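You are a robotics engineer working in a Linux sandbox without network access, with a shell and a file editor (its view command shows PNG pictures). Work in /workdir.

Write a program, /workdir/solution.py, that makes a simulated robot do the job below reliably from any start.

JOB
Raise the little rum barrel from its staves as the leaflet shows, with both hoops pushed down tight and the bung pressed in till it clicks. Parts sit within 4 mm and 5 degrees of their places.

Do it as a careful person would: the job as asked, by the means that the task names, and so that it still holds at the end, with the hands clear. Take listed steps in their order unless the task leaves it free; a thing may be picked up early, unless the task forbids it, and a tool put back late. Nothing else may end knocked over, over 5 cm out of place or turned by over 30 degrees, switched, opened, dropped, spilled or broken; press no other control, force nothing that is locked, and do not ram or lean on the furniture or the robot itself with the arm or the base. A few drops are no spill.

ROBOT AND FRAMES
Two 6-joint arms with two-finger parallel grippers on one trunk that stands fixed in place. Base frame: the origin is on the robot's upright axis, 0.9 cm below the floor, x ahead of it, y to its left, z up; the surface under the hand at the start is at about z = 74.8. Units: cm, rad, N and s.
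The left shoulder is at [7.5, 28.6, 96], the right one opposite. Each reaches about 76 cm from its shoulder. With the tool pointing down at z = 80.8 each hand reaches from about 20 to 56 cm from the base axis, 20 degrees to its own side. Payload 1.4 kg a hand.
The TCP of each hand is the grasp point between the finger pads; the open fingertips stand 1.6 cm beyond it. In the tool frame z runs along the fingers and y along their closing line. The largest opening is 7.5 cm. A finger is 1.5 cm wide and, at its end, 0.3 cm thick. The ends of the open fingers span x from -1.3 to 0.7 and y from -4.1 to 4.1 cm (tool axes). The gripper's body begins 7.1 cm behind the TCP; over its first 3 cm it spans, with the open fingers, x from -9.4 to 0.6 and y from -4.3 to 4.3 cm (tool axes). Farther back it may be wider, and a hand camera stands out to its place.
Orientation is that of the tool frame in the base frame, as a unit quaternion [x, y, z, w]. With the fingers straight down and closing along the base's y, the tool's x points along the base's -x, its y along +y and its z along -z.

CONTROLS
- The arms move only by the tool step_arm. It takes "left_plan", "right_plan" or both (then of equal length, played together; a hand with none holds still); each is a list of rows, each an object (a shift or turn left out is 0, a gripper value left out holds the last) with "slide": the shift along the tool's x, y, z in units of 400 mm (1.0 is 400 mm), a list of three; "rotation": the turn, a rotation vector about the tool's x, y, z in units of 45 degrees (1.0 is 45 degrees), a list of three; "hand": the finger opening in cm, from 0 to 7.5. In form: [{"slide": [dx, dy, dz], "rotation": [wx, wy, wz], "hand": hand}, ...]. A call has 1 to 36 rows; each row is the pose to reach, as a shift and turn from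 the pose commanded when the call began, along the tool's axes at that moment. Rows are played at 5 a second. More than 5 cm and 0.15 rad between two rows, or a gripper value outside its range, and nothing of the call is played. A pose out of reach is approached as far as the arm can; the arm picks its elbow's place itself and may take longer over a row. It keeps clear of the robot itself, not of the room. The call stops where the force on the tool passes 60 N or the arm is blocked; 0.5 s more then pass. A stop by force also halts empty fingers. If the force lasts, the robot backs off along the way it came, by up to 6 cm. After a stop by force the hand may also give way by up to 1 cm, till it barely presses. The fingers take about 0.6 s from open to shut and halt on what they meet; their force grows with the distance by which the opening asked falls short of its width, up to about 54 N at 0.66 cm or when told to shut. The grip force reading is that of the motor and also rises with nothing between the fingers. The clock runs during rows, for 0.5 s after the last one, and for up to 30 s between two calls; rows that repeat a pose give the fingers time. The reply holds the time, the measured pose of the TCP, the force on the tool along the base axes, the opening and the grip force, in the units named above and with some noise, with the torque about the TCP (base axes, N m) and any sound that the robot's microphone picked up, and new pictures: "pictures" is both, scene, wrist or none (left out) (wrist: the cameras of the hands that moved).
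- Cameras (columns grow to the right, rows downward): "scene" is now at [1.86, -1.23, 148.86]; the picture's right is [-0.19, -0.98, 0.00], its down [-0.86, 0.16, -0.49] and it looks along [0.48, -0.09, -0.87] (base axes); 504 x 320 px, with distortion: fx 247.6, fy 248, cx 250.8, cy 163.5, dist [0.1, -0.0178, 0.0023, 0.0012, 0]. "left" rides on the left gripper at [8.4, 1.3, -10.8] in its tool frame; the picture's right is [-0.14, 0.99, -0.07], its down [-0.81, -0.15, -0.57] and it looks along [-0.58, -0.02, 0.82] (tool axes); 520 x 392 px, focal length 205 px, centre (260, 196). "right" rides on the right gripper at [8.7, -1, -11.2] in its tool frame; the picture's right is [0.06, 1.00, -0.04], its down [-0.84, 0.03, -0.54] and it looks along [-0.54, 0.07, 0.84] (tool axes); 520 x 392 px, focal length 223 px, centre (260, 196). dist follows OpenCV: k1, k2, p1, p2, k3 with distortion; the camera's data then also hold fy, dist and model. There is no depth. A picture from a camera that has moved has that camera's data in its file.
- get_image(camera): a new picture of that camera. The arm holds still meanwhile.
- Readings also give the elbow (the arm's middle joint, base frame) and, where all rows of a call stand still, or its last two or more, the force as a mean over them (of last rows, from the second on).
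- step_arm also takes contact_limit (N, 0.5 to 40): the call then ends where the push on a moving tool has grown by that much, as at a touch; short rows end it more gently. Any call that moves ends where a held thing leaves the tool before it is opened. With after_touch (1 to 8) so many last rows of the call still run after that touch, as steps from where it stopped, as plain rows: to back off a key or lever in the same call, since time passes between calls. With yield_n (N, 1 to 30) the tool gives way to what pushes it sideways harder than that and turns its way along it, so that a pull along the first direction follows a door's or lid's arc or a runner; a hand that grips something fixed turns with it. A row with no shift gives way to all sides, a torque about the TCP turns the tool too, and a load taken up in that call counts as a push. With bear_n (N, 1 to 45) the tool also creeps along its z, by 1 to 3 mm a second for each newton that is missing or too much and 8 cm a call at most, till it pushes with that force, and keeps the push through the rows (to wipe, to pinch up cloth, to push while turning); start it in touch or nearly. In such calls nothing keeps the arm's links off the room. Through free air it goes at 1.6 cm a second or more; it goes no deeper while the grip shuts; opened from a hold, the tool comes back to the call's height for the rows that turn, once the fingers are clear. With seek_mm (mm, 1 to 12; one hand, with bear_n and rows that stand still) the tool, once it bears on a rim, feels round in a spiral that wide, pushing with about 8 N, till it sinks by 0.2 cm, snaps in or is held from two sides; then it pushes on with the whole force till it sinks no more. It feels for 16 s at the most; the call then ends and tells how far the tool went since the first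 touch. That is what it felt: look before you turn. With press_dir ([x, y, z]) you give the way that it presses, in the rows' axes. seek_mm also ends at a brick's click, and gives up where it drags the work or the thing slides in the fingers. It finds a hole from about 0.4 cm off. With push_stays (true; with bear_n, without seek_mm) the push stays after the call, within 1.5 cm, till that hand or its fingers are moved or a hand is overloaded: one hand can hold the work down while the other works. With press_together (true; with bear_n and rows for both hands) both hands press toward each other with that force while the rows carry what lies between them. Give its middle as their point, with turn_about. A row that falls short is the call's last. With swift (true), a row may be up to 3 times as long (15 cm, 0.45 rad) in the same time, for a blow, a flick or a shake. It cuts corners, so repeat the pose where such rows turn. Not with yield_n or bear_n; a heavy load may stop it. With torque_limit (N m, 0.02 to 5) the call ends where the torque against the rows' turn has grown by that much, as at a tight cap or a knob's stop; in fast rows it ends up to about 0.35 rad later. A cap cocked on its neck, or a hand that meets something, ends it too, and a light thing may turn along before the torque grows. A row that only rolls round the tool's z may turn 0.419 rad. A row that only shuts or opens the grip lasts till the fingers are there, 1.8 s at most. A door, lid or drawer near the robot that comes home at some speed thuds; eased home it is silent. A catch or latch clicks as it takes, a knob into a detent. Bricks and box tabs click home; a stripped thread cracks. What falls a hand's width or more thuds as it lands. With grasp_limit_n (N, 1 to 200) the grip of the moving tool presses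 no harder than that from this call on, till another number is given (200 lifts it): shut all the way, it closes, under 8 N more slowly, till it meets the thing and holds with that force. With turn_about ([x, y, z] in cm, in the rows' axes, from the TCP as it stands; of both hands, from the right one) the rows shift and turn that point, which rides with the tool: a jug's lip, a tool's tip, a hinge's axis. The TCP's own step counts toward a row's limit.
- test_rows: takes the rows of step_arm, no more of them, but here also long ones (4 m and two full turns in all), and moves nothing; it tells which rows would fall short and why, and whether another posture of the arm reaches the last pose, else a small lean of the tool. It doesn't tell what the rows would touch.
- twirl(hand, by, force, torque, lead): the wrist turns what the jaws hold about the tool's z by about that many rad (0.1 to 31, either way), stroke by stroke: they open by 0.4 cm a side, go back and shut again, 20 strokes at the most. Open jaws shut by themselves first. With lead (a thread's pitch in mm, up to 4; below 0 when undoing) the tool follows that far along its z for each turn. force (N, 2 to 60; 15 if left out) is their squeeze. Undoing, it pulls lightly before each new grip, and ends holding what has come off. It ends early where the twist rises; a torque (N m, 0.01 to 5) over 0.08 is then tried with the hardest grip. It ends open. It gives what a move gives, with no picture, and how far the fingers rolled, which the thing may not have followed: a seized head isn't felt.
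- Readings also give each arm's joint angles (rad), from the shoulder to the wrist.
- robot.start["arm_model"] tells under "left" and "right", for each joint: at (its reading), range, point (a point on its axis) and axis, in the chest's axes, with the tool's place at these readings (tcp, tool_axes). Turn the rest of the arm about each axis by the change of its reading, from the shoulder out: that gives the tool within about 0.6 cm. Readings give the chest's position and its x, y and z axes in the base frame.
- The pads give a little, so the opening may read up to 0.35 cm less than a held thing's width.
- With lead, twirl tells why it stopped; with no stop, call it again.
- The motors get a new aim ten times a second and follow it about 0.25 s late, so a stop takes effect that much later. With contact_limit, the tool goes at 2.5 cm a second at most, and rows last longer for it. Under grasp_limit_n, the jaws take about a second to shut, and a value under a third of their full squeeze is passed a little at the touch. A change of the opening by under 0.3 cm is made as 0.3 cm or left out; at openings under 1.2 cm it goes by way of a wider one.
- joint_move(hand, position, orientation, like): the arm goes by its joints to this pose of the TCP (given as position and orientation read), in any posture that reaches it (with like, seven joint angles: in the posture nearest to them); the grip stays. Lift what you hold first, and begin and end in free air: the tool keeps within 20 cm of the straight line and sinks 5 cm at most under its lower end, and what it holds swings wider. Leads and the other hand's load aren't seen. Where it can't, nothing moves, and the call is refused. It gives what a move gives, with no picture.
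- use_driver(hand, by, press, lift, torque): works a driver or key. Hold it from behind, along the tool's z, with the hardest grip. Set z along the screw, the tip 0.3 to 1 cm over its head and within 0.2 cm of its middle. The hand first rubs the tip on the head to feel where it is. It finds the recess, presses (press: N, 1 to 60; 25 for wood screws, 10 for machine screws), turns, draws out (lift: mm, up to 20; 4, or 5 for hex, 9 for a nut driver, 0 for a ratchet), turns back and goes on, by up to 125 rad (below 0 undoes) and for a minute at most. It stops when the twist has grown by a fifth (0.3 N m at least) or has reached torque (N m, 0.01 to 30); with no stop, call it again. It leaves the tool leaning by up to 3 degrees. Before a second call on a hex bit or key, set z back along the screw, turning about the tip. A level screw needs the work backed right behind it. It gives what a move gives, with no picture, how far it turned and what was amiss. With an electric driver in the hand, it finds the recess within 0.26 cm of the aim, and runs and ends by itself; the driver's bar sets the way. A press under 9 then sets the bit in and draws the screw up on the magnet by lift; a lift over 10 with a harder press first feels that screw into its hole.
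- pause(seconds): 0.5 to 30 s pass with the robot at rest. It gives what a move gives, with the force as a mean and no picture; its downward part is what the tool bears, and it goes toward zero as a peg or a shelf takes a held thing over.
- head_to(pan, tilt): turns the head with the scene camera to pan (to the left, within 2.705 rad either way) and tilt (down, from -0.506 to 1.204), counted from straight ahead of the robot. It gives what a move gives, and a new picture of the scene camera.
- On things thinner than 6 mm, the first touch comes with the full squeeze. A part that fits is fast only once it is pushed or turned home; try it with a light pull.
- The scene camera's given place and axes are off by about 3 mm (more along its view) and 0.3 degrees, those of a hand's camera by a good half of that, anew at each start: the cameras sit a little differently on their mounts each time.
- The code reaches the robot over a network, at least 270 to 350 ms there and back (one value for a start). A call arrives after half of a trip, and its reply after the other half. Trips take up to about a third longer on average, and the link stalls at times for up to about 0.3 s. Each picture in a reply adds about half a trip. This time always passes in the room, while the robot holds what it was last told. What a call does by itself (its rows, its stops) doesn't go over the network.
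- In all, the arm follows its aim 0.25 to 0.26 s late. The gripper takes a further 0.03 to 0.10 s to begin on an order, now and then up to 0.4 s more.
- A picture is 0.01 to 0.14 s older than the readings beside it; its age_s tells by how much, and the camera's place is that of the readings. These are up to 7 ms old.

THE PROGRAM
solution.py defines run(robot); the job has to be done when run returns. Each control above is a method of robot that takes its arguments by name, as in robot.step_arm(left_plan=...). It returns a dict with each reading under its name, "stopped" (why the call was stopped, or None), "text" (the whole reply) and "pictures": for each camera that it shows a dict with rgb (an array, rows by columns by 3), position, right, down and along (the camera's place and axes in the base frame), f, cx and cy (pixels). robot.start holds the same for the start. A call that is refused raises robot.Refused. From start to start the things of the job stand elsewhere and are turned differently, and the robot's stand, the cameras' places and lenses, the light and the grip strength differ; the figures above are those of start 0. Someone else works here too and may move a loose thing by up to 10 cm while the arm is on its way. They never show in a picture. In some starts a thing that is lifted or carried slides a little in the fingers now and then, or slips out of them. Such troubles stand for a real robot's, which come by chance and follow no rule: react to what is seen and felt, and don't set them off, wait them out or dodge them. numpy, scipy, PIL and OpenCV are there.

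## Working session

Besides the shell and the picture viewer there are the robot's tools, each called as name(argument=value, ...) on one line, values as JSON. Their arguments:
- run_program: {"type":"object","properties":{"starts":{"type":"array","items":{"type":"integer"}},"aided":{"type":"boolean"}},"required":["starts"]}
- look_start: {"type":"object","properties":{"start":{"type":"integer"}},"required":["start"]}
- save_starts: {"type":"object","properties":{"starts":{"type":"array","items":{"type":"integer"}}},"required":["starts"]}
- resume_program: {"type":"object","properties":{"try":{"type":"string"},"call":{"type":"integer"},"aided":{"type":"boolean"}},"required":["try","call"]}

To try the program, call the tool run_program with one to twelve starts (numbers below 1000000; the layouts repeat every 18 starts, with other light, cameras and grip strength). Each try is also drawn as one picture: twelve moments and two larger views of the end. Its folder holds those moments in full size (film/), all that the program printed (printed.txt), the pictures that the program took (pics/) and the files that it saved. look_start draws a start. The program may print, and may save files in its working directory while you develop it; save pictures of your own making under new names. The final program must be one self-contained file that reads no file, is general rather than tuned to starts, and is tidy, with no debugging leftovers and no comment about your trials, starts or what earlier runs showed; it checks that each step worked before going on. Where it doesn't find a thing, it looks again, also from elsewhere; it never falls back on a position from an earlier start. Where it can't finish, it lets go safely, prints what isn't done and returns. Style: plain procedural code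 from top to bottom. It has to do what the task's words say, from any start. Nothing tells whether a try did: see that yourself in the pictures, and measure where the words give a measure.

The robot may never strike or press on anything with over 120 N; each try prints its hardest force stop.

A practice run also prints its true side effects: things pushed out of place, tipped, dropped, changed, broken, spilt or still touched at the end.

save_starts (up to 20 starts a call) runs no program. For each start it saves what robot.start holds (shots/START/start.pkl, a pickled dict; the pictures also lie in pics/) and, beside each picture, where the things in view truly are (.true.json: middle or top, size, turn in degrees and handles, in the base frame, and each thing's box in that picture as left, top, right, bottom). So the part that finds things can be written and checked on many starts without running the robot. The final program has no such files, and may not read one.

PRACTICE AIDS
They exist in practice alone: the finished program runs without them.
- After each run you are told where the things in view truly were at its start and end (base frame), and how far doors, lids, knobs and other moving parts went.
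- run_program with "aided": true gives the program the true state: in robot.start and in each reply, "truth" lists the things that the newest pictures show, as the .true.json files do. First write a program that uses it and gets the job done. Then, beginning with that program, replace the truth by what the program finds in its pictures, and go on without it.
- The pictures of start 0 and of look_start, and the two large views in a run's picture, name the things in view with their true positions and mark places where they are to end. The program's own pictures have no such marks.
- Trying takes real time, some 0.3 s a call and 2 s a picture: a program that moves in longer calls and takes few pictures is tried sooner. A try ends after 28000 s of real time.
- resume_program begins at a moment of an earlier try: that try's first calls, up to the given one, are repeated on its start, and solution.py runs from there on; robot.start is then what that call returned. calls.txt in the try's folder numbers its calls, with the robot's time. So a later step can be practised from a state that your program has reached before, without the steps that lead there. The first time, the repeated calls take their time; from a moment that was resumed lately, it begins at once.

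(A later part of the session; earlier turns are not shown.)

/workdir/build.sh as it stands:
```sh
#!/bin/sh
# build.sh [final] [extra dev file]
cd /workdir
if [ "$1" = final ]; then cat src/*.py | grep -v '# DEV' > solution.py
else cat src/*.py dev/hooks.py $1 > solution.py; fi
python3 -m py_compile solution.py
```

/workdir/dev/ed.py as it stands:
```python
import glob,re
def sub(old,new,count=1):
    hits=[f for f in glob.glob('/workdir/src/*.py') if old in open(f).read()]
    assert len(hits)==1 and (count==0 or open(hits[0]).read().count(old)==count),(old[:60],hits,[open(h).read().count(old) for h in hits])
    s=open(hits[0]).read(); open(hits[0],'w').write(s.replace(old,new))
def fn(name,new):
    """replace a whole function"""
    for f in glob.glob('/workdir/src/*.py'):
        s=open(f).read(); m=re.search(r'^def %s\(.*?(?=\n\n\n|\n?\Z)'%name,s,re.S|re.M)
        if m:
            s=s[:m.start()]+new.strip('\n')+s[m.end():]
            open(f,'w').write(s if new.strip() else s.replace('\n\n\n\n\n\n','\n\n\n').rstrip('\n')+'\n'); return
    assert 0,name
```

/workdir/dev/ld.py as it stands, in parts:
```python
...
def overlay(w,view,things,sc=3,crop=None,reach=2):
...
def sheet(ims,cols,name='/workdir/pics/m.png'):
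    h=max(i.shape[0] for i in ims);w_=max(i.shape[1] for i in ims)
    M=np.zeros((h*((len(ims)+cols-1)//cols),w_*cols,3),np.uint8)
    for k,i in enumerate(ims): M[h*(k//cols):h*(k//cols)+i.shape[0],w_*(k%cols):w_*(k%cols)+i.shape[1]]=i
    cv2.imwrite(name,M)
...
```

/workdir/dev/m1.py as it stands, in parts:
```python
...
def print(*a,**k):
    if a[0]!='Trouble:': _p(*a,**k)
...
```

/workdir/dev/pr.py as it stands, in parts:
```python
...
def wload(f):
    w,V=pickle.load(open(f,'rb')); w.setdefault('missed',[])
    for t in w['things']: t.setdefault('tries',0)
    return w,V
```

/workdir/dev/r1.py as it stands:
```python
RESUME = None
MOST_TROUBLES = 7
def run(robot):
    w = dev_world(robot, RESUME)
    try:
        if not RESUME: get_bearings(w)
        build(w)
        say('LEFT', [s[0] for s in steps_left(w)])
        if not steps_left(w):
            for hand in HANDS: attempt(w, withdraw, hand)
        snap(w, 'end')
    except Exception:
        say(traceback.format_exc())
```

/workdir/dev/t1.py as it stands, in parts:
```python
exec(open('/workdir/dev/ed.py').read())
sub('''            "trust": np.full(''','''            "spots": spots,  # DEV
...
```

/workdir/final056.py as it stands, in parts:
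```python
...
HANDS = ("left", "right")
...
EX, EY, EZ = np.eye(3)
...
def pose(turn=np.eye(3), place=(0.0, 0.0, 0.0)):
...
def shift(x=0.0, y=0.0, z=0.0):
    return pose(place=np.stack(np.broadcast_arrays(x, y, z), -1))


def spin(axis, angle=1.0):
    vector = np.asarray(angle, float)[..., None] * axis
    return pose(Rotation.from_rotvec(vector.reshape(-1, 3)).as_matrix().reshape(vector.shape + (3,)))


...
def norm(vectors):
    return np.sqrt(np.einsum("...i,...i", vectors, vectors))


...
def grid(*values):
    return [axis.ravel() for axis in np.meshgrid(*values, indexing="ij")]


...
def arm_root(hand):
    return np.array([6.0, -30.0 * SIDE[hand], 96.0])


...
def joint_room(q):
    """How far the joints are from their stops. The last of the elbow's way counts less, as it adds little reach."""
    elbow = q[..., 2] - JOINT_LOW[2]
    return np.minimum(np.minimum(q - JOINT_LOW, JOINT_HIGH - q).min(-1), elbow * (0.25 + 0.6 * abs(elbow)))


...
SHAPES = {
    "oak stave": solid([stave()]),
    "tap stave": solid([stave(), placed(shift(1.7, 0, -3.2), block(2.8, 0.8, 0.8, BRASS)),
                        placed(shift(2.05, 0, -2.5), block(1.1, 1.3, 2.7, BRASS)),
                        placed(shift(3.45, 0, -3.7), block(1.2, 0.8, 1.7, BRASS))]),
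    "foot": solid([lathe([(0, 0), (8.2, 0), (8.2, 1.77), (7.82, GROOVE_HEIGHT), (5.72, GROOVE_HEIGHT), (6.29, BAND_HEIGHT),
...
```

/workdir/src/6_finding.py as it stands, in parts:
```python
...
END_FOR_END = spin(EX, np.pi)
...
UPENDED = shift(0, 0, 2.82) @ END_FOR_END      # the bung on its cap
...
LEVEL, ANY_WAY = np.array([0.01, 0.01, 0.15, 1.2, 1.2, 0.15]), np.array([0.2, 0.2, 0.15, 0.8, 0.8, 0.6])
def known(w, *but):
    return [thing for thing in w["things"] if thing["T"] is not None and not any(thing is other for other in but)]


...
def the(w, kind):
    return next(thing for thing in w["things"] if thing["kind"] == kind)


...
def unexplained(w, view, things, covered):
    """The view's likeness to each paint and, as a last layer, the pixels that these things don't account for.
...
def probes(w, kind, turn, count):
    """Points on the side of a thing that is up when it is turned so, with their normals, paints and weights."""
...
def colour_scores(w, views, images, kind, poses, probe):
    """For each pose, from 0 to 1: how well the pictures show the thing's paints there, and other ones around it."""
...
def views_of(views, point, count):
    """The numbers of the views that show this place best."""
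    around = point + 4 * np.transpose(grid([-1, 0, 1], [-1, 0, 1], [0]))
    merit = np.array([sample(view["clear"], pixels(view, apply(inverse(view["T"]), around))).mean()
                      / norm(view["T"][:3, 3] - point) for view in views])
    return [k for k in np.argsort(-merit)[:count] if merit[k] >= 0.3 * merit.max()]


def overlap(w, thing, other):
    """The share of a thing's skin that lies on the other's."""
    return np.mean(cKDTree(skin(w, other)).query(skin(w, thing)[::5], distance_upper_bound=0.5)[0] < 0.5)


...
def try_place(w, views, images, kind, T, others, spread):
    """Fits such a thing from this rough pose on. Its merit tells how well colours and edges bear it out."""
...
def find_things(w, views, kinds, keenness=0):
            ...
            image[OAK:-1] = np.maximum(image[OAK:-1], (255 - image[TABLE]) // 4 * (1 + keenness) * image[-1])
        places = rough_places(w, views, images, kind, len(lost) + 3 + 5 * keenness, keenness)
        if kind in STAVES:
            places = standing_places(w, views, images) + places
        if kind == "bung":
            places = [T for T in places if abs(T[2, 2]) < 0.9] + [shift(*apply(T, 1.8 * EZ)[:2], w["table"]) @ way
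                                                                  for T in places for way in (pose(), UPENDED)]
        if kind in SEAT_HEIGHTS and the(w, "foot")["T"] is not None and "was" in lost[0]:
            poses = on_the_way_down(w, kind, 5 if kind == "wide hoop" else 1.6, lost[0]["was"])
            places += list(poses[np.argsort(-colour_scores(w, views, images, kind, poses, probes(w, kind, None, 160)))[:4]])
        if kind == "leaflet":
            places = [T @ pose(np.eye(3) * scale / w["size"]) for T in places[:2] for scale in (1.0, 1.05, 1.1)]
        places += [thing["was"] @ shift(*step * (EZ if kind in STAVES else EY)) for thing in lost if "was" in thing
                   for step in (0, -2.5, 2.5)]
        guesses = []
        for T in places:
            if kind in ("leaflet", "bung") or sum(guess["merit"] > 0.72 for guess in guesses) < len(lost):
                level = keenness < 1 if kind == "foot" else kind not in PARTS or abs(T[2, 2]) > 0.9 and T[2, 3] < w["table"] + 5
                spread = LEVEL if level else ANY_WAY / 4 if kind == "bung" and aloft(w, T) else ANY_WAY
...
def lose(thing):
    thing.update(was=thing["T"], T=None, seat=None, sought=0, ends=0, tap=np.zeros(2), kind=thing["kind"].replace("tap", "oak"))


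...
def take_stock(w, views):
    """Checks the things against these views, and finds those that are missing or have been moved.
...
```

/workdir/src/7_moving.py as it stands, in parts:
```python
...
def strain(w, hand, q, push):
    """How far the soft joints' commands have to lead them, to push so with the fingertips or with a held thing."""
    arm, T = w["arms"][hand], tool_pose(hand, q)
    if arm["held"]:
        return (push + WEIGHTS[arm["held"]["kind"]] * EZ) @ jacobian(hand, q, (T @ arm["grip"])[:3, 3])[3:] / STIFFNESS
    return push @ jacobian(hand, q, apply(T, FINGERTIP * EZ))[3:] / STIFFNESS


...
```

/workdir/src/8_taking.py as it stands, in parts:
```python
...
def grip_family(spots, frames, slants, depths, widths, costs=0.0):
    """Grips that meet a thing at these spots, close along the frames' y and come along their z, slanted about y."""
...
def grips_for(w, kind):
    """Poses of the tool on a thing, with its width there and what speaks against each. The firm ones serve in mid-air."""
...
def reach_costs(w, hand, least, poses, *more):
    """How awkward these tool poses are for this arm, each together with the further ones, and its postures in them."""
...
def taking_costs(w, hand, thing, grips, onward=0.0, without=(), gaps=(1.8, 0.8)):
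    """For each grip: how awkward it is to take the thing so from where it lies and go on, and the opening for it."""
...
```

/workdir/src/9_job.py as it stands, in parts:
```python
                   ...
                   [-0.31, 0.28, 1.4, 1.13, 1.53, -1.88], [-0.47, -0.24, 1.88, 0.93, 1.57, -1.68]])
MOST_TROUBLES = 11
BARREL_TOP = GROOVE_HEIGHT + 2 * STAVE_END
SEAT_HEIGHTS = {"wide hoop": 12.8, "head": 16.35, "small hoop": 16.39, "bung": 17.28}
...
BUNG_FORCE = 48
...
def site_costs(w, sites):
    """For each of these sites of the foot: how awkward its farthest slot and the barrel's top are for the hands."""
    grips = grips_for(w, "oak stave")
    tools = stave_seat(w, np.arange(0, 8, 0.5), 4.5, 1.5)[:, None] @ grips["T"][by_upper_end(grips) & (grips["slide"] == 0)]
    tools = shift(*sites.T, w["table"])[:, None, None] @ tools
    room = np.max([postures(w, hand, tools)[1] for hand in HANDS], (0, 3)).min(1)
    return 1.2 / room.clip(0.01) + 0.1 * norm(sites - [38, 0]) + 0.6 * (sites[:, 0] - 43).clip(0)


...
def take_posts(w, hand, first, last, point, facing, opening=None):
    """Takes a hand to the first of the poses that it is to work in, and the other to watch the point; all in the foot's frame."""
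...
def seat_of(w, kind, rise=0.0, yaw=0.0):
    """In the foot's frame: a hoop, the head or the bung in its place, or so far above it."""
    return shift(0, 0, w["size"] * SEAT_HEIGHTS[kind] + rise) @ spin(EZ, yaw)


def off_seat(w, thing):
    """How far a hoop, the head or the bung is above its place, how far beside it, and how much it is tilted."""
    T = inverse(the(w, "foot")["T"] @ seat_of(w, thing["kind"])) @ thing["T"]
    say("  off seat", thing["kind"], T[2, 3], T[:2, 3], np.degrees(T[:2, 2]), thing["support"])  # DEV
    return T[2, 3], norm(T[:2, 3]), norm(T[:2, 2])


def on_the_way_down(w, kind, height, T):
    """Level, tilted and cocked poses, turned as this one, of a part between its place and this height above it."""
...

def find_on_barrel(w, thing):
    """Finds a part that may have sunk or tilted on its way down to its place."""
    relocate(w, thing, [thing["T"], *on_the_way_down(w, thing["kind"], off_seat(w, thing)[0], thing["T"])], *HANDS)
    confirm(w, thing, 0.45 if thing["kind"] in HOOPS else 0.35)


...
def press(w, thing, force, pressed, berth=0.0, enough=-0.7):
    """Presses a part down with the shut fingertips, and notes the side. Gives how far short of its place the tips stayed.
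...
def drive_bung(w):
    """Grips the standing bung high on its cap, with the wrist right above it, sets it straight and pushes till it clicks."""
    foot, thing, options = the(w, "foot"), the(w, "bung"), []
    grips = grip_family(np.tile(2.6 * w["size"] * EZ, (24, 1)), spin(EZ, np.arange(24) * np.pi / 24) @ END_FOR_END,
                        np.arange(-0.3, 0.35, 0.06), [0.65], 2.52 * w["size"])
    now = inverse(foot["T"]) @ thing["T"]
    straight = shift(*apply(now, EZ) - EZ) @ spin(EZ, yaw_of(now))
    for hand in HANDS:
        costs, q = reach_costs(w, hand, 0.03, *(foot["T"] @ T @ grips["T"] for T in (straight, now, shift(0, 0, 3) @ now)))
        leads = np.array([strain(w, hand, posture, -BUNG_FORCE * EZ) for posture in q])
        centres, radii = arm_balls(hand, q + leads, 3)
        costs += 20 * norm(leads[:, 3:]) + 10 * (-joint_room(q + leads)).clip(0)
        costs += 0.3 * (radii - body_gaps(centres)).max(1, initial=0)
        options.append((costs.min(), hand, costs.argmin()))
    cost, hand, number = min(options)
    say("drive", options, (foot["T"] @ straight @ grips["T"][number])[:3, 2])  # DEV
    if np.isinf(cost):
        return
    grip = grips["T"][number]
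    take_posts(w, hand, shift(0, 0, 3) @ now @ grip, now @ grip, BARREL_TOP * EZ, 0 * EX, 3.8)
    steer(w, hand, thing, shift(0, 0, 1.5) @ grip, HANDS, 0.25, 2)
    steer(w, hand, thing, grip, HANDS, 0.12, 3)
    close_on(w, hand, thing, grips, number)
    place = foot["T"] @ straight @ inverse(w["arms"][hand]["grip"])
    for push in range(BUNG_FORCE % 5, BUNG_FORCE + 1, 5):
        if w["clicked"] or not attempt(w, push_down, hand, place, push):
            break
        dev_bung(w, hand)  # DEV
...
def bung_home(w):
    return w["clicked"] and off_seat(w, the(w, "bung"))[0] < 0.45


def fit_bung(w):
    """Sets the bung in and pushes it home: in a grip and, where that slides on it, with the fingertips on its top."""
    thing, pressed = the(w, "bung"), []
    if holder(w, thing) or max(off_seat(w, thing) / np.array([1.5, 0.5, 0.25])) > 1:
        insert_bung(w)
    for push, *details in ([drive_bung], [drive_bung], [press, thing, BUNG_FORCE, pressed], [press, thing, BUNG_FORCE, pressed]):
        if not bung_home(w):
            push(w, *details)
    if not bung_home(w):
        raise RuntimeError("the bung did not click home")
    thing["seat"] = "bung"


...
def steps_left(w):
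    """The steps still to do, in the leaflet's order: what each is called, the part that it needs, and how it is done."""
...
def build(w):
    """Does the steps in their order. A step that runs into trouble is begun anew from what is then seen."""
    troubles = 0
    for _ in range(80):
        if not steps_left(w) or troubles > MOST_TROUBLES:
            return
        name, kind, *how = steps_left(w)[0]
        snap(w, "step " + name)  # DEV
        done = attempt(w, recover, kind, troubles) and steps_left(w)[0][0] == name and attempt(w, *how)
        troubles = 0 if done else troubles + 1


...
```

```bash
cd /workdir && ./build.sh dev/r1.py && cat dev/ld.py && cat > /tmp/f3.py <<'E'
exec(open('/workdir/dev/pr.py').read())
np.set_printoptions(precision=2,suppress=True,linewidth=200)
for r in ('57_163','57_167','57_158'):
    w,V=wload('/tmp/a%s.pkl'%r)
    print(r,w['size'],w['table'],the(w,'foot')['T'][:3,3])
    xs=np.arange(36,51,2.)
    for y in (0,-6,12):
        print('site cost y',y,site_costs(w,np.c_[xs,0*xs+y]))
        for sl,up in ((0.3,3),(0.6,3),(0.6,2.2)):
            grips = grip_family(np.tile(2.6 * w["size"] * EZ, (24, 1)), spin(EZ, np.arange(24) * np.pi / 24) @ END_FOR_END, np.arange(-sl, sl+.05, 0.06), [0.65], 2.52 * w["size"])
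            out=[]
            for x in xs:
                F=shift(x,y,w['table']); now=seat_of(w,'bung',0.5); best=(np.inf,0)
                for hand in HANDS:
                    costs,q=reach_costs(w,hand,0.03,*(F@T@grips['T'] for T in (now,shift(0,0,up)@now)))
                    ok=np.isfinite(costs)
                    if not ok.any(): continue
                    q=q[ok]; costs=costs[ok]
                    leads = np.array([strain(w, hand, posture, -BUNG_FORCE * EZ) for posture in q])
                    costs += 20 * norm(leads[:, 3:]) + 10 * (-joint_room(q + leads)).clip(0)
                    k=costs.argmin(); best=min(best,(costs[k],np.degrees(np.arccos(-grips['T'][ok][k][2,2]))))
                out.append('%.1f/%d'%best)
            print('   ',sl,up,*out)
E
python /tmp/f3.py
```

```text
import glob,pickle,sys,time,types
for _f in sorted(glob.glob('/workdir/src/*.py'))+['/workdir/dev/hooks.py']: exec(compile(open(_f).read(),_f,'exec'))
np.set_printoptions(precision=2,suppress=True,linewidth=170)
def load(D):
    st,log=pickle.load(open(f'/workdir/runs/{D}/log.pkl','rb'))
    w=new_world(types.SimpleNamespace(start=st)); views=[]; th={}
    for l in log:
        note_readings(w,l['r'])
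        if l['r'].get('pictures'):
            views.append(new_view(w,l['h'],l['r']['pictures'][l['h']]))
            for t in l['r']['truth']: th[t['name'],tuple(t['centre'])]=t
    return w,views,list(th.values())
SS=[0,1,2,5,8,9,11,12,13,14,16,17]
def overlay(w,view,things,sc=3,crop=None,reach=2):
    im=cv2.resize(view['rgb'][...,::-1],None,fx=sc,fy=sc,interpolation=cv2.INTER_CUBIC); F=faces_in_view(w,view,things)
    for t in things:
        m=edge_matches(w,view,F,t,reach)
        if m:
            ok=(m['quality']*(abs(m['offset'])<1)).max(1)>.15
            for p,o in zip(m['spots'],ok): cv2.circle(im,tuple(np.round(((p+.5)*sc-.5)*4).astype(int)),4,(0,255,0) if o else (255,0,255),-1,cv2.LINE_8,2)
    if crop is not None:
        c=pixels(view,apply(inverse(view['T']),crop[0]))*sc; im=cv2.getRectSubPix(im,crop[1],tuple(np.round(c)+.5))
    return im
def sheet(ims,cols,name='/workdir/pics/m.png'):
    h=max(i.shape[0] for i in ims);w_=max(i.shape[1] for i in ims)
    M=np.zeros((h*((len(ims)+cols-1)//cols),w_*cols,3),np.uint8)
    for k,i in enumerate(ims): M[h*(k//cols):h*(k//cols)+i.shape[0],w_*(k%cols):w_*(k%cols)+i.shape[1]]=i
    cv2.imwrite(name,M)
KIND={'barrel foot':'foot','barrel head':'head','barrel bung':'bung'}
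def from_truth(w,t):
    k=KIND.get(t['name'],t['name']); c=np.array(t['centre']); y=np.radians(t['yaw']); s=w['size']
    if k=='leaflet': return []
    if k.endswith('stave'):
        return [dict(kind=k,T=shift(*c)@spin(EZ,y+np.pi/2+f)@spin(EY,np.pi/2)@spin(EZ,r)@shift(0.6*s-(1.75*s if k[0]=='t' else 0))) for f in (0,np.pi) for r in ([0] if k[0]=='o' else [np.pi])]
    if k in ('foot','head','bung','wide hoop','small hoop'): c[2]=t['foot_top_z'][0]
    return [dict(kind=k,T=shift(*c)@spin(EZ,y))]
def topview(w,sc=3.2,name=''):
    im=np.full((int(66*sc),int(120*sc),3),40,np.uint8); P=lambda p:np.round(np.stack([(60-p[...,1])*sc,(78-p[...,0])*sc],-1)*4).astype(np.int32)
    yy,xx=np.mgrid[:im.shape[0],:im.shape[1]]; im[inside_table(w,np.stack([78-yy/sc,60-xx/sc],-1))>0]=(150,120,90)
    col=[(0,0,0),(60,130,200),(20,30,60),(60,60,60),(30,60,110),(150,210,230),(30,30,30),(240,240,240),(0,255,255)]
    Q=[(q[:,2].mean(),q,p) for t in known(w) for q,p in zip(apply(t['T'],w['size']*SHAPES[t['kind']]['quads']),SHAPES[t['kind']]['paint'])]
    for _,q,p in sorted(Q,key=lambda a:a[0]): cv2.fillConvexPoly(im,P(q),col[p],cv2.LINE_AA,2)
    cv2.rectangle(im,P(np.array([30,12])),P(np.array([45,-12])),(0,255,0),1,8,2); cv2.putText(im,name,(3,16),0,.6,(0,255,255)); return im
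57_163 1.0524704177612971 74.55618920866925 [47.88 -2.57 74.66]
site cost y 0 [ 1.95  1.78  2.02  2.25  3.22  4.84  6.96 11.04]
    0.3 3 1.1/10 2.2/13 2.6/13 3.7/17 10.4/17 inf/0 inf/0 inf/0
    0.6 3 1.1/10 2.2/13 2.6/13 3.7/17 4.9/20 6.3/24 7.7/27 9.0/30
    0.6 2.2 0.8/10 1.4/10 2.3/13 3.4/17 4.3/17 5.6/20 7.0/24 8.4/27
site cost y -6 [2.25 2.26 2.33 2.45 3.32 4.85 6.44 9.15]
    0.3 3 0.6/10 0.7/10 0.9/10 1.7/10 2.5/13 3.6/17 10.5/17 inf/0
    0.6 3 0.6/10 0.7/10 0.9/10 1.7/10 2.5/13 3.6/17 4.9/20 6.4/24
    0.6 2.2 0.6/10 0.6/10 0.7/10 1.1/10 2.2/13 3.2/13 4.2/17 5.8/20
site cost y 12 [ 3.06  2.9   2.97  3.13  3.87  5.44  7.55 10.45]
    0.3 3 0.6/10 0.6/10 0.6/10 0.7/10 1.0/10 2.2/13 2.9/13 3.9/17
    0.6 3 0.6/10 0.6/10 0.6/10 0.7/10 1.0/10 2.2/13 2.9/13 3.9/17
    0.6 2.2 0.5/10 0.5/10 0.6/10 0.7/10 0.8/10 1.4/10 2.4/13 3.7/17
57_167 1.044579743808294 74.42427873291298 [44.18 -6.35 74.62]
site cost y 0 [ 1.95  1.79  2.02  2.25  3.19  4.81  7.04 10.67]
    0.3 3 1.0/10 2.1/13 2.5/13 3.6/17 5.1/17 inf/0 inf/0 inf/0
    0.6 3 1.0/10 2.1/13 2.5/13 3.6/17 4.8/20 6.2/24 7.5/24 8.8/27
    0.6 2.2 0.8/10 1.2/10 2.2/13 3.1/13 4.1/17 5.5/20 6.9/24 8.3/27
site cost y -6 [2.27 2.26 2.33 2.45 3.29 4.85 6.73 9.6 ]
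    0.3 3 0.6/10 0.7/10 0.8/10 1.4/10 2.4/13 3.5/17 5.1/17 inf/0
    0.6 3 0.6/10 0.7/10 0.8/10 1.4/10 2.4/13 3.5/17 4.9/20 6.4/24
    0.6 2.2 0.6/10 0.6/10 0.7/10 0.9/10 2.1/13 2.8/13 4.2/17 5.8/20
site cost y 12 [ 3.08  2.88  2.96  3.12  3.87  5.62  7.91 11.05]
    0.3 3 0.5/10 0.6/10 0.6/10 0.7/10 0.9/10 2.1/13 2.7/13 3.8/17
    0.6 3 0.5/10 0.6/10 0.6/10 0.7/10 0.9/10 2.1/13 2.7/13 3.8/17
    0.6 2.2 0.5/10 0.5/10 0.6/10 0.6/10 0.7/10 1.2/10 2.3/13 3.6/17
57_158 1.0710815690667421 74.30518340650315 [42.36 -2.45 74.43]
site cost y 0 [ 1.95  1.78  2.04  2.4   3.4   5.54  8.96 21.15]
    0.3 3 2.2/13 2.6/13 3.6/17 4.6/17 inf/0 inf/0 inf/0 inf/0
    0.6 3 2.2/13 2.6/13 3.6/17 4.6/17 5.9/20 7.2/24 8.5/27 9.9/30
    0.6 2.2 1.4/10 2.3/13 3.0/13 4.0/17 5.4/20 6.8/24 8.2/27 9.6/30
site cost y -6 [ 2.31  2.36  2.55  2.75  3.53  5.09  7.59 12.24]
    0.3 3 0.8/10 0.9/10 1.6/10 2.4/13 3.6/17 4.3/17 inf/0 inf/0
    0.6 3 0.8/10 0.9/10 1.6/10 2.4/13 3.6/17 4.3/17 5.9/20 7.4/24
    0.6 2.2 0.7/10 0.8/10 1.0/10 2.2/13 2.7/13 3.9/17 5.4/20 6.9/24
site cost y 12 [ 3.13  3.03  3.17  3.38  4.2   6.16  9.08 15.5 ]
    0.3 3 0.8/10 0.9/10 1.3/10 2.3/13 2.7/13 3.8/17 4.4/17 inf/0
    0.6 3 0.8/10 0.9/10 1.3/10 2.3/13 2.7/13 3.8/17 4.4/17 5.5/20
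    0.6 2.2 0.7/10 0.8/10 0.9/10 1.5/10 2.4/13 3.2/13 4.0/17 5.2/20
```

```bash
cd /workdir && cat > /tmp/e1.py <<'E'
exec(open('/workdir/dev/ed.py').read())
sub('''    return 1.2 / room.clip(0.01) + 0.1 * norm(sites - [38, 0]) + 0.6 * (sites[:, 0] - 43).clip(0)
''','''    nearest = np.min([norm(sites - arm_root(hand)[:2]) for hand in HANDS], 0)
    return 1.2 / room.clip(0.01) + 0.1 * norm(sites - [38, 0]) + 0.55 * (sites[:, 0] - 43).clip(0) + 0.4 * (nearest - 46).clip(0)
''')
sub('np.arange(-0.3, 0.35, 0.06), [0.65], 2.52 * w["size"])','np.arange(-0.6, 0.65, 0.06), [0.65], 2.52 * w["size"])')
sub('for T in (straight, now, shift(0, 0, 3) @ now)))','for T in (straight, now, shift(0, 0, 2.4) @ now)))')
sub('take_posts(w, hand, shift(0, 0, 3) @ now @ grip, now @ grip,','take_posts(w, hand, shift(0, 0, 2.4) @ now @ grip, now @ grip,')
sub('''    for push, *details in ([drive_bung], [drive_bung], [press, thing, BUNG_FORCE, pressed], [press, thing, BUNG_FORCE, pressed]):
        if not bung_home(w):
            push(w, *details)
    if not bung_home(w):
''','''    for number in range(5):
        if bung_home(w):
            break
        if number < 2 or off_seat(w, thing)[2] > 0.15:
            drive_bung(w)
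        else:
            press(w, thing, BUNG_FORCE, pressed)
    if not bung_home(w):
''')
sub('MOST_TROUBLES = 11\n','MOST_TROUBLES = dict.fromkeys(SHAPES, 11) | {"head": 5}\n')
sub('''        if not steps_left(w) or troubles > MOST_TROUBLES:
''','''        if not steps_left(w) or troubles > MOST_TROUBLES[steps_left(w)[0][1]]:
''')
sub('''            poses = on_the_way_down(w, kind, 5 if kind == "wide hoop" else 1.6, lost[0]["was"])
            places += list(poses[np.argsort(-colour_scores(w, views, images, kind, poses, probes(w, kind, None, 160)))[:4]])
''','''            sinking = on_the_way_down(w, kind, 5 if kind == "wide hoop" else 1.6, lost[0]["was"])
            for poses in [sinking] + [astray_on_head(w)] * (kind == "bung"):
                places += list(poses[np.argsort(-colour_scores(w, views, images, kind, poses, probes(w, kind, None, 160)))[:4]])
''')
sub('''def find_on_barrel(w, thing):
''','''def astray_on_head(w):
    """Poses in which the bung may stand or lie on the head, beside its hole."""
    lying = shift(0, 0, 1.2) @ spin(EX, np.array([-1.57, -1.11, 1.11, 1.57])) @ shift(0, 0, -1.8)
    spots = the(w, "foot")["T"] @ seat_of(w, "head", 0.8, np.arange(0, 6.2, 0.2)) @ shift(3.1 * w["size"])
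    return (spots[:, None] @ np.array([pose(), UPENDED, *lying])).reshape(-1, 4, 4)


def find_on_barrel(w, thing):
''')
E
python /tmp/e1.py && cat > /tmp/f4.py <<'E'
exec(open('/workdir/dev/pr.py').read())
w,V=wload('/tmp/a57_163.pkl'); b=the(w,'bung'); b['T']=the(w,'foot')['T']@seat_of(w,'bung',0.5); lose(b)
t=time.time(); take_stock(w,V); print(time.time()-t,len(V),b['T'],b['support'],[t['kind'] for t in w['things'] if t['T'] is None])
g=grips_for(w,'bung')
for h in HANDS: print(h,taking_costs(w,h,b,g)[0].min())
E
python /tmp/f4.py; cat dev/m1.py; cat /tmp/s4.py
```

```text
16.727832555770874 19 None 0.0 ['bung']
exec(open('/workdir/dev/mock.py').read())
VERB=sys.argv[1]=='v'; _s2=say; OUT=[]
def say(*a):
    if a[0] in('shove','set down'): OUT.append(a[0][:3]+':'+a[1][:4]+('%d,%d'%tuple(a[2][:2])))
    if a[0]=='pass': OUT.append('p')
    if a[0]=='TROUBLE': OUT.append('[%s %s]'%(a[1],'/'.join(a[3][2:])))
    if a[0]=='SNAP' and a[1].startswith('step'): OUT.append('|'+(a[1][-1] if 'stave' in a[1] else a[1][5:9]))
    _s2(*a)
_p=print
def print(*a,**k):
    if a[0]!='Trouble:': _p(*a,**k)
for s in map(int,sys.argv[2:]):
    w,th=mock_world(s); t=time.time(); OUT.clear()
    MOST_TROUBLES=3; build(w); OUT.append([x[0] for x in steps_left(w)][:1])
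    print(s,'%.0fs'%(time.time()-t),w['robot'].calls,*OUT,flush=True)
exec(open('/workdir/dev/pr.py').read())
src=open('/workdir/src/8_taking.py').read(); a=src.index('def plan_shove'); b=src.index('def shove(')
s=src[a:b].replace('''            continue
''','''            print('  ',(frame[:3,3]-thing['T'][:3,3]).round(1),frame[:2,0].round(1),stroke,'skip %.1f in %.1f'%(cost,inside_table(w,result[:3,3]))); continue
        c0=cost
''').replace('if cost < best[0] else ()','').replace('''            if costs.min() < best[0]:''','''            if np.isfinite(reach.min()): print('  ',(frame[:3,3]-thing['T'][:3,3]).round(1),frame[:2,0].round(1),stroke,hand[0],'%.1f %.1f end %.1f all %.1f'%(c0,cost,onward.min(),costs.min()))
            if costs.min() < best[0]:''')
exec(s)
for r in sys.argv[1:]:
    w,V=pickle.load(open('/tmp/b%s.pkl'%r,'rb'))
    for t in loose(w,*STAVES):
        t0=time.time(); print(r,t['T'][:3,3],'x up %.1f'%t['T'][2,0],'ease',ease_of_taking(w,t)); plan_shove(w,t); print(time.time()-t0)Traceback (most recent call last):
  File "/tmp/f4.py", line 5, in <module>
    for h in HANDS: print(h,taking_costs(w,h,b,g)[0].min())
                            ~~~~~~~~~~~~^^^^^^^^^
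  File "/workdir/src/8_taking.py", line 123, in taking_costs
    poses, lowest = thing["T"] @ grips["T"], hull(w, thing)[:, 2].min()
                    ~~~~~~~~~~~^~~~~~~~~~~~
ValueError: matmul: Input operand 0 does not have enough dimensions (has 0, gufunc core with signature (n?,k),(k,m?)->(n?,m?) requires 1)
```

```bash
cd /workdir && cat > /tmp/f4.py <<'E'
exec(open('/workdir/dev/pr.py').read())
w,V=wload('/tmp/a57_163.pkl'); b=the(w,'bung'); b['T']=the(w,'foot')['T']@seat_of(w,'bung',0.5); lose(b)
print(the(w,'head')['T'][:3,3],the(w,'head')['support'])
for cov in (False,True):
  images=[unexplained(w,v,known(w),cov) for v in V]
  P=astray_on_head(w); sc=colour_scores(w,V,images,'bung',P,probes(w,'bung',None,160))
  for k in np.argsort(-sc)[:4]:
    g=try_place(w,V,images,'bung',P[k],known(w),ANY_WAY/4); print(cov,sc[k],P[k][:3,3],P[k][2,2],g['T'][:3,3],g['colour'],g['support'],g['merit'])
  T=shift(49.6,0.5,94.4-1.41*w['size'])@UPENDED
  g=try_place(w,V,images,'bung',T,known(w),ANY_WAY/4); print('true',g['T'][:3,3],g['colour'],g['support'],g['merit'],[(o['kind'],overlap(w,g,o)) for o in known(w) if overlap(w,g,o)>.1])
sheet([overlay(w,V[k],[g],4,(T[:3,3],(300,300))) for k in views_of(V,T[:3,3],8)],4)
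E
python /tmp/f4.py
```

```text
[47.81 -2.58 91.81] 0.8112495060802803
False 0.30034617568465805 [48.72  0.68 95.47] -0.9999891822258767 [49.32  0.27 95.79] 0.33843215014262334 0.42907447079152994 0.49886036390856103
False 0.28419076603743004 [50.64 -4.86 93.07] 0.44645825939679046 [50.69 -4.88 92.92] 0.21382148951035812 0.20650148076817196 0.308941483682234
False 0.2814121961064452 [50.81 -4.78 93.87] 0.002807655570024438 [50.92 -5.03 93.64] 0.21874430976906678 0.2120186446247266 0.3142605330061733
False 0.27666892133098314 [50.11 -5.36 93.08] 0.4456760282976785 [50.28 -5.58 93.08] 0.2044020606344449 0.2050459775534795 0.30483133858046796
true [49.32  0.26 95.76] 0.3010911478378848 0.6289384150619958 0.6196559926539588 [('head', np.float64(0.25))]
True 0.27947635520354475 [48.72  0.68 95.47] -0.9999891822258767 [49.35  0.29 95.79] 0.30844471858889466 0.42299369196393577 0.4848107008389221
True 0.267937852227221 [51.6  -2.73 93.86] 0.004824477481573315 [51.89 -2.43 93.42] 0.22979991379663614 0.264906720995262 0.35320445192905336
True 0.26434401637724797 [45.68 -0.06 95.47] -0.9999891822258765 [46.   -0.11 95.38] 0.2751466674428085 0.1906698179252534 0.3188287677644384
True 0.26350563336935723 [51.58 -1.98 93.86] 0.005206247773141168 [51.65 -1.89 93.88] 0.21891307611506386 0.1799778895486713 0.2929562850708022
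true [49.48  0.35 95.59] 0.3287770832577031 0.4372202013227499 0.5010724953010677 [('head', np.float64(0.3055555555555556))]
```

View /workdir/pics/m.png

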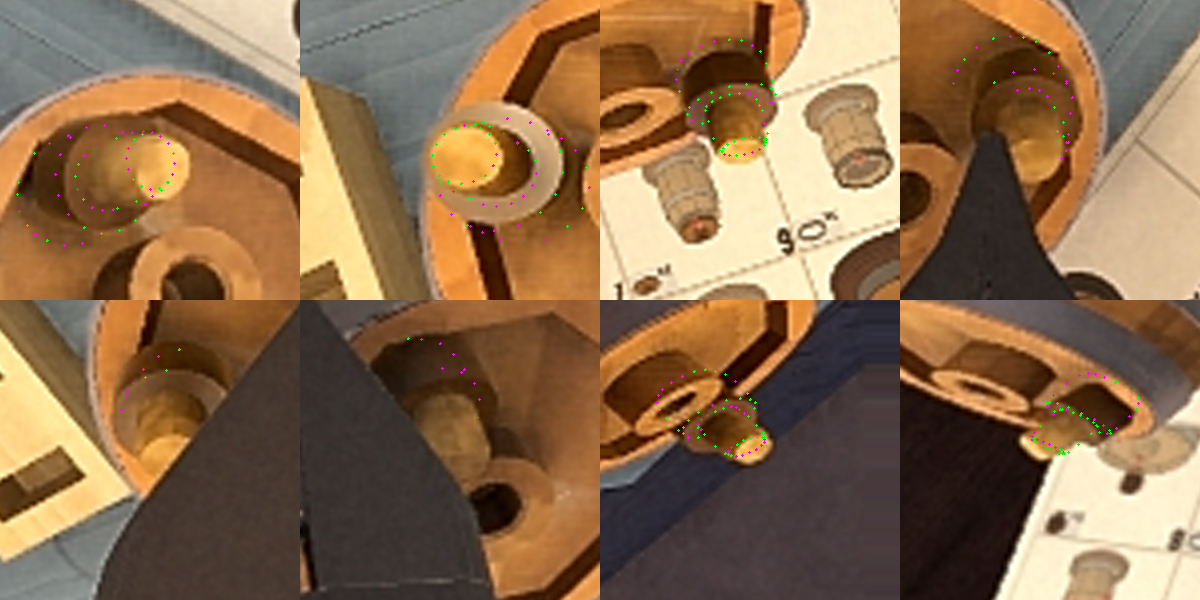

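```bash
cd /workdir && cat > /tmp/e1.py <<'E'
exec(open('/workdir/dev/ed.py').read())
sub('''    spots = the(w, "foot")["T"] @ seat_of(w, "head", 0.8, np.arange(0, 6.2, 0.2)) @ shift(3.1 * w["size"])
''','''    bearing, radius, height = grid(np.arange(0, 6.2, 0.12), [2.9, 3.2], [0.8, 1.1])
    spots = the(w, "foot")["T"] @ seat_of(w, "head", height, bearing) @ shift(radius * w["size"])
''')
E
python /tmp/e1.py && cat > /tmp/f4.py <<'E'
exec(open('/workdir/dev/pr.py').read())
w,V=wload('/tmp/a57_163.pkl'); b=the(w,'bung'); b['T']=the(w,'foot')['T']@seat_of(w,'bung',0.5); lose(b)
t=time.time(); take_stock(w,V); print(time.time()-t,len(V),b['T'],b['support'],[t['kind'] for t in w['things'] if t['T'] is None])
g=grips_for(w,'bung')
for h in HANDS: print(h,taking_costs(w,h,b,g)[0].min())
E
sed -i 's/MOST_TROUBLES=3;/MOST_TROUBLES=dict.fromkeys(SHAPES,3);/' dev/m1.py
(python /tmp/f4.py; timeout 300 python dev/m1.py q 2 ) & timeout 330 python dev/m1.py q 0 14; wait
```

```text
0 2s 0 |foot ['missed' place_foot/move_part/<lambda>/ease_of_taking/<genexpr>/taking_costs] |foot ['missed' place_foot/move_part/<lambda>/ease_of_taking/<genexpr>/taking_costs] |foot ['missed' place_foot/move_part/<lambda>/ease_of_taking/<genexpr>/taking_costs] |foot ['missed' place_foot/move_part/<lambda>/ease_of_taking/<genexpr>/taking_costs] ['foot']
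14 2s 0 |foot ['missed' place_foot/move_part/<lambda>/ease_of_taking/<genexpr>/taking_costs] |foot ['missed' place_foot/move_part/<lambda>/ease_of_taking/<genexpr>/taking_costs] |foot ['missed' place_foot/move_part/<lambda>/ease_of_taking/<genexpr>/taking_costs] |foot ['missed' place_foot/move_part/<lambda>/ease_of_taking/<genexpr>/taking_costs] ['foot']
5.784635543823242 19 [[ 0.29  0.92  0.25 49.26]
 [ 0.92 -0.34  0.18  0.2 ]
 [ 0.25  0.18 -0.95 95.79]
 [ 0.    0.    0.    1.  ]] 0.6591249287777968 []
left 2.0059922100499294
right 1.781386298514214
2 2s 0 |foot ['missed' place_foot/move_part/<lambda>/ease_of_taking/<genexpr>/taking_costs] |foot ['missed' place_foot/move_part/<lambda>/ease_of_taking/<genexpr>/taking_costs] |foot ['missed' place_foot/move_part/<lambda>/ease_of_taking/<genexpr>/taking_costs] |foot ['missed' place_foot/move_part/<lambda>/ease_of_taking/<genexpr>/taking_costs] ['foot']
```

```bash
cd /workdir && grep -n '"missed"\|"tries"' src/*.py | head -4; grep -n 'pickle.load' dev/mock.py; sed -i 's/    w,th=mock_world(s); t=time/    w,th=mock_world(s); w.setdefault("missed",[]); [x.setdefault("tries",0) for x in w["things"]]; t=time/' dev/m1.py; timeout 150 python dev/m1.py q 2 & timeout 150 python dev/m1.py q 0; wait; ./build.sh final; python dev/unused.py; python dev/wrap.py; ./build.sh final; awk 'length>130' solution.py
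```

```text
src/3_calibration.py:36:               "tries": 0, "ends": 0, "tap": np.zeros(2)} for number, kind in enumerate(KINDS)]
src/3_calibration.py:38:         "missed": [], "dice": np.random.default_rng(0),
src/6_finding.py:285:                    thing["tries"] = 0
src/8_taking.py:132:    costs += sum(6 / (1 + (norm(apply(poses, 3 * SQUARE) - apply(T, 3 * SQUARE)).max(1) / 2.5) ** 2) for T in w["missed"])
31:    w,V,th=pickle.load(open(f'/tmp/det{s}.pkl','rb')); w['robot']=Mock(w); w['grips']={}; w['gathered']=0; w['clicked']=False
2 63s 542 |foot p set:tap 55,-30 set:head42,43 |1 p |2 p |3 p |4 p |5 p |6 p p |7 p p |8 p |wide |head |smal |bung []
0 70s 594 |foot p p set:oak 34,-43 p set:tap 33,11 set:head48,40 |1 p |2 p |3 p |4 p p |5 p |6 p p |7 p p |8 p |wide |head |smal |bung []
undefined set()
once ['ij', 'down', 'along', 'position', 'cx', 'cy', 'block', 'rotation', 'meant', 'nearest']
CANNOT     """Ends the step, and drops the belief about where this thing lies. For the standing barrel, one look is too little for that."""
    """Ends the step, and drops the belief about where this thing lies. For the standing barrel, one look is too little for that."""
```

```bash
cd /workdir && python - <<'E'
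exec(open('/workdir/dev/ed.py').read())
sub('"""Ends the step, and drops the belief about where this thing lies. For the standing barrel, one look is too little for that."""','"""Ends the step, and drops the belief about where this thing lies, unless it is part of the standing barrel."""')
E
./build.sh final; awk 'length>130' solution.py; cp solution.py final058.py; cp -r src src_bak058; wc -l solution.py
```

```text
2664 solution.py
```

run_program(starts=[170,171,172,173,174,175,176,177,178,179,180,181])

```text
start 170: the simulator could not run this start; take another

start 171: the simulator could not run this start; take another

start 172: the simulator could not run this start; take another

start 173: the simulator could not run this start; take another

start 174: the simulator could not run this start; take another

start 175: the simulator could not run this start; take another

start 176: the simulator could not run this start; take another

start 177: the simulator could not run this start; take another

start 178: the simulator could not run this start; take another

start 179: the program ran to its end; ended at 2610 s after 1568 calls; force stops 0; side effects: none; picture: runs/059_start179/film.png
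truly, at the start (base frame, cm): barrel foot middle [52.3, -7.1, 76.5], turned 5.0 degrees; tap stave middle [33.4, 23.1, 76.8], turned 57.0 degrees; oak stave middle [63.5, 10.7, 75.0], turned -159.0 degrees; oak stave middle [50.8, 22.3, 75.0], turned 92.0 degrees; oak stave middle [52.4, 14.2, 83.1], turned -82.0 degrees; oak stave middle [30.6, -16.8, 75.6], turned 157.0 degrees; oak stave middle [43.7, -21.4, 83.1], turned -94.0 degrees; oak stave middle [32.2, -42.4, 75.0], turned 40.0 degrees; oak stave middle [57.8, -16.8, 77.1], turned -68.0 degrees; wide hoop middle [52.6, 35.1, 74.6], turned -71.0 degrees; small hoop middle [57.7, -35.9, 74.5], turned 15.0 degrees; barrel head middle [33.8, -10.0, 75.0], turned 171.0 degrees; barrel bung middle [31.5, -26.8, 75.2], turned -40.0 degrees; stave block middle [44.3, 13.1, 75.4], turned -82.0 degrees; stave block middle [47.4, -21.7, 75.4], turned -94.0 degrees; bung block middle [36.6, -34.4, 74.9], turned -102.0 degrees
truly, at the end (base frame, cm): barrel foot middle [40.3, -2.9, 76.5], turned -29.0 degrees; tap stave middle [41.2, -8.7, 86.3], turned -27.0 degrees; oak stave middle [63.5, 10.7, 75.0], turned -159.0 degrees; oak stave middle [50.8, 22.3, 75.0], turned 92.0 degrees; oak stave middle [52.4, 14.2, 83.1], turned -82.0 degrees; oak stave middle [46.0, 46.9, 74.9], turned 94.0 degrees; oak stave middle [43.6, -21.5, 83.1], turned -94.0 degrees; oak stave middle [32.2, -42.4, 75.0], turned 40.0 degrees; oak stave middle [51.1, -47.1, 74.9], turned -97.0 degrees; wide hoop middle [52.6, 35.1, 74.6], turned -71.0 degrees; small hoop middle [57.7, -35.9, 74.5], turned 15.0 degrees; barrel head middle [39.1, 31.1, 75.0], turned -68.0 degrees; barrel bung middle [31.5, -26.8, 75.2], turned -40.0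 degrees; bung block middle [36.6, -34.4, 74.9], turned -102.0 degrees; stave block middle [47.4, -21.7, 75.4], turned -94.0 degrees; stave block middle [44.3, 13.1, 75.4], turned -82.0 degrees
Trouble: the oak stave slipped out of the left hand
Trouble: the head slipped out of the left hand
Trouble: the foot is not where it was thought to be
Trouble: the tap stave does not stand in its slot
Trouble: the tap stave does not stand in its slot
Trouble: the tap stave does not stand in its slot
Trouble: the tap stave does not stand in its slot
Trouble: the tap stave does not stand in its slot
Trouble: the tap stave does not stand in its slot
Trouble: the tap stave does not stand in its slot
Trouble: the tap stave does not stand in its slot
Trouble: the tap stave does not stand in its slot
Trouble: the tap stave does not stand in its slot
Trouble: the tap stave does not stand in its slot
Trouble: the tap stave does not stand in its slot
Not done: stave 1, stave 2, stave 3, stave 4, stave 5, stave 6, stave 7, stave 8, wide hoop, head, small hoop, bung

start 180: the simulator could not run this start; take another

start 181: the simulator could not run this start; take another
```

```bash
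cd /workdir; ls runs | tail -15; ls runs/059_start179 runs/059_start170; tail -3 runs/059_start179/calls.txt
```

```text
057_start167
057_start168
057_start169
059_start170
059_start171
059_start172
059_start173
059_start174
059_start175
059_start176
059_start177
059_start178
059_start179
059_start180
059_start181
runs/059_start170:
pics
printed.txt
solution.py

runs/059_start179:
calls.txt
film
film.png
pics
printed.txt
solution.py
1566 2603.9 s joint_move
1567 2608.7 s step_arm
1568 2609.7 s joint_move
```

View /workdir/runs/059_start179/film.png

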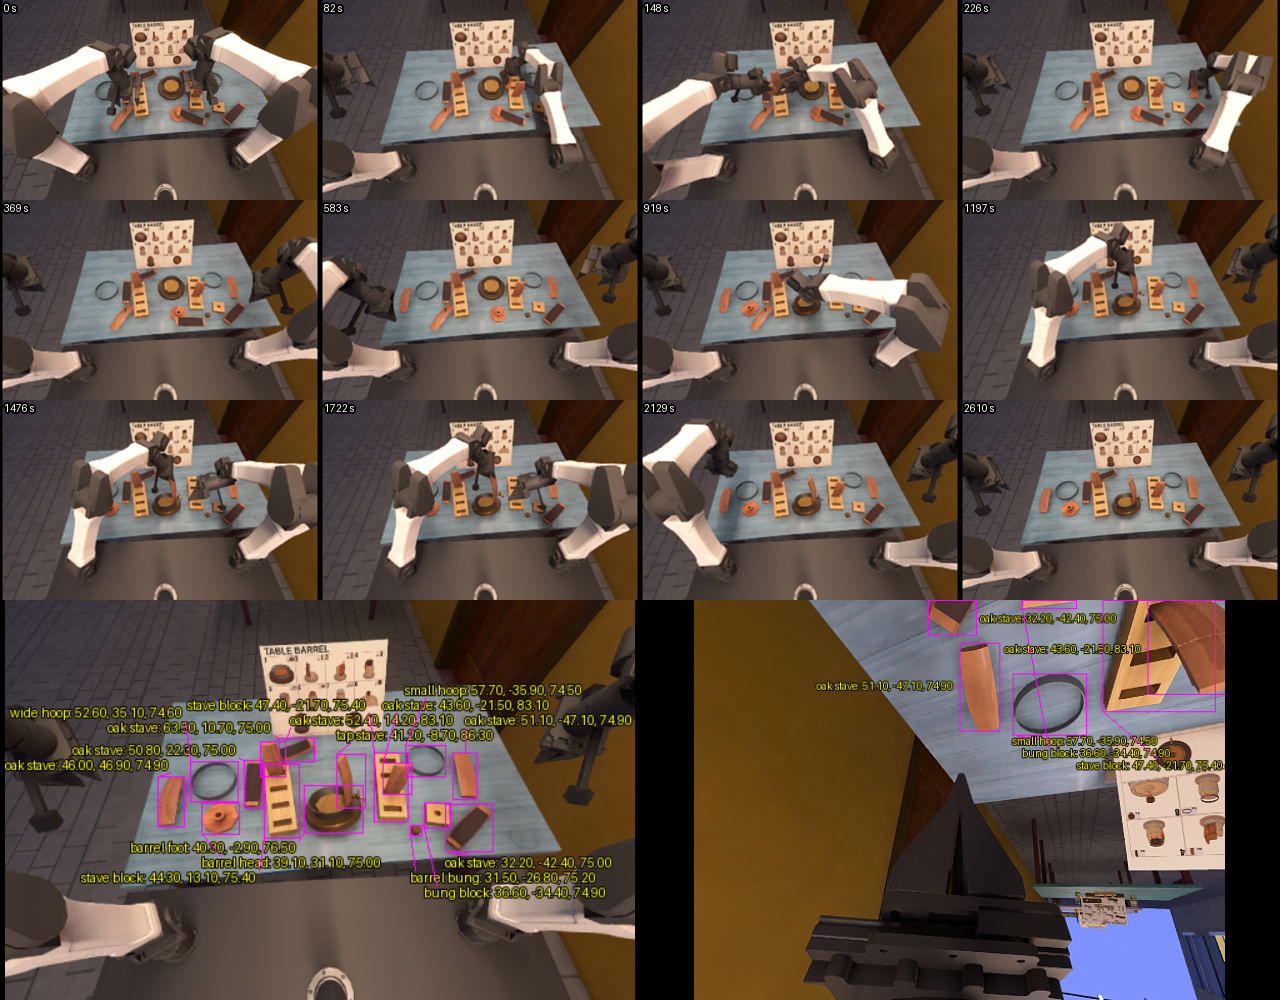

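```bash
cd /workdir && for s in 170 171 172 173 174 175 176 177 178 179 180 181; do echo "$s $(ls runs/059_start$s/pics | wc -l) last: $(ls -t --time-style=full-iso -l runs/059_start$s/pics | sed -n 2p | awk '{print $7,$9}') first: $(ls -tr --time-style=full-iso -l runs/059_start$s/pics | sed -n 2p | awk '{print $7}')"; [ $s != 179 ] && cat runs/059_start$s/printed.txt; done; ls runs | grep 058; df -h /workdir /tmp; free -m; du -sh runs
```

```text
170 1102 last: 00:00:00.000000000 000_left.json first: 00:00:00.000000000
Trouble: the left hand missed its grip on the tap stave
Trouble: the oak stave slipped out of the left hand
Trouble: no hand could take the oak stave as it lay
Trouble: the left hand missed its grip on the oak stave
171 1048 last: 00:00:00.000000000 000_left.json first: 00:00:00.000000000
Trouble: the head is not where it was thought to be
Trouble: the foot is not where it was thought to be
Trouble: the foot is not where it was thought to be
172 1048 last: 00:00:00.000000000 000_left.json first: 00:00:00.000000000
Trouble: the left arm was stopped: stopped in row 3 (right hand): the held thing left the tool; the commanded pose is now the measured one
Trouble: the oak stave slipped out of the right hand
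Trouble: the wide hoop is not where it was thought to be
Trouble: the foot is not where it was thought to be
173 1106 last: 00:00:00.000000000 000_left.json first: 00:00:00.000000000
Trouble: the right arm was stopped: stopped in row 1 (left hand): the held thing left the tool; the commanded pose is now the measured one
Trouble: the oak stave slipped out of the left hand
174 768 last: 00:00:00.000000000 000_left.json first: 00:00:00.000000000
Trouble: the foot is not where it was thought to be
Trouble: no foot was found
Trouble: the left arm was stopped: stopped in row 36 (left hand): the force on the tool passed its limit at 60 N (the readings are from after the stop); the commanded pose is now the measured one
Trouble: the foot is not where it was thought to be
Trouble: the foot slipped out of the left hand
Trouble: the left arm was stopped: stopped in row 31 (left hand): the arm was blocked; the commanded pose is now the measured one
Trouble: the foot slipped out of the left hand
Trouble: the foot slipped out of the left hand
Trouble: the foot slipped out of the left hand
Trouble: the foot slipped out of the left hand
Trouble: the foot slipped out of the left hand
Trouble: the left arm was stopped: out of reach
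Not done: foot, stave 1, stave 2, stave 3, stave 4, stave 5, stave 6, stave 7, stave 8, wide hoop, head, small hoop, bung
175 1106 last: 00:00:00.000000000 000_left.json first: 00:00:00.000000000
Trouble: the right hand stayed 1.0 cm off its aim
176 926 last: 00:00:00.000000000 000_left.json first: 00:00:00.000000000
Trouble: the oak stave slipped out of the left hand
Trouble: the right hand stayed 1.2 cm off its aim
Trouble: the left arm was stopped: stopped in row 2 (left hand): the held thing left the tool; the commanded pose is now the measured one
Trouble: the left hand missed its grip on the oak stave
Trouble: the left hand stayed 1.3 cm off its aim
Trouble: the left hand missed its grip on the oak stave
Trouble: no hand could take the oak stave as it lay
Trouble: the oak stave is not where it was thought to be
Trouble: no oak stave was found
177 1128 last: 00:00:00.000000000 000_left.json first: 00:00:00.000000000
Trouble: the foot's rivets were not to be seen
Trouble: the right hand missed its grip on the oak stave
178 1040 last: 00:00:00.000000000 000_left.json first: 00:00:00.000000000
Trouble: the oak stave is not where it was thought to be
Trouble: the right hand stayed 1.1 cm off its aim
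Trouble: the foot is not where it was thought to be
179 1362 last: 00:00:00.000000000 000_left.json first: 00:00:00.000000000
180 1144 last: 00:00:00.000000000 000_left.json first: 00:00:00.000000000
Trouble: the oak stave slipped out of the right hand
Trouble: the oak stave is not where it was thought to be
Trouble: no hand could take the oak stave as it lay
181 1046 last: 00:00:00.000000000 000_left.json first: 00:00:00.000000000
Trouble: the oak stave slipped out of the left hand
Trouble: the left arm was stopped: stopped in row 2 (left hand): the force on the tool passed its limit at 110 N (the readings are from after the stop); the commanded pose is now the measured one
Trouble: the oak stave slipped out of the right hand
Trouble: the left arm was stopped: stopped in row 1 (right hand): the held thing left the tool; the commanded pose is now the measured one
Trouble: the oak stave slipped out of the right hand
Trouble: the oak stave is not where it was thought to be
Trouble: the right hand missed its grip on the oak stave
Trouble: the left hand missed its grip on the oak stave
Trouble: the oak stave does not stand in its slot
Filesystem      Size  Used Avail Use% Mounted on
/dev/vda        252G   35G   47G  43% /
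/dev/vda        252G   35G   47G  43% /
               total        used        free      shared  buff/cache   available
Mem:            3984         448        3188          13         644        3536
Swap:              0           0           0
28G	runs
```

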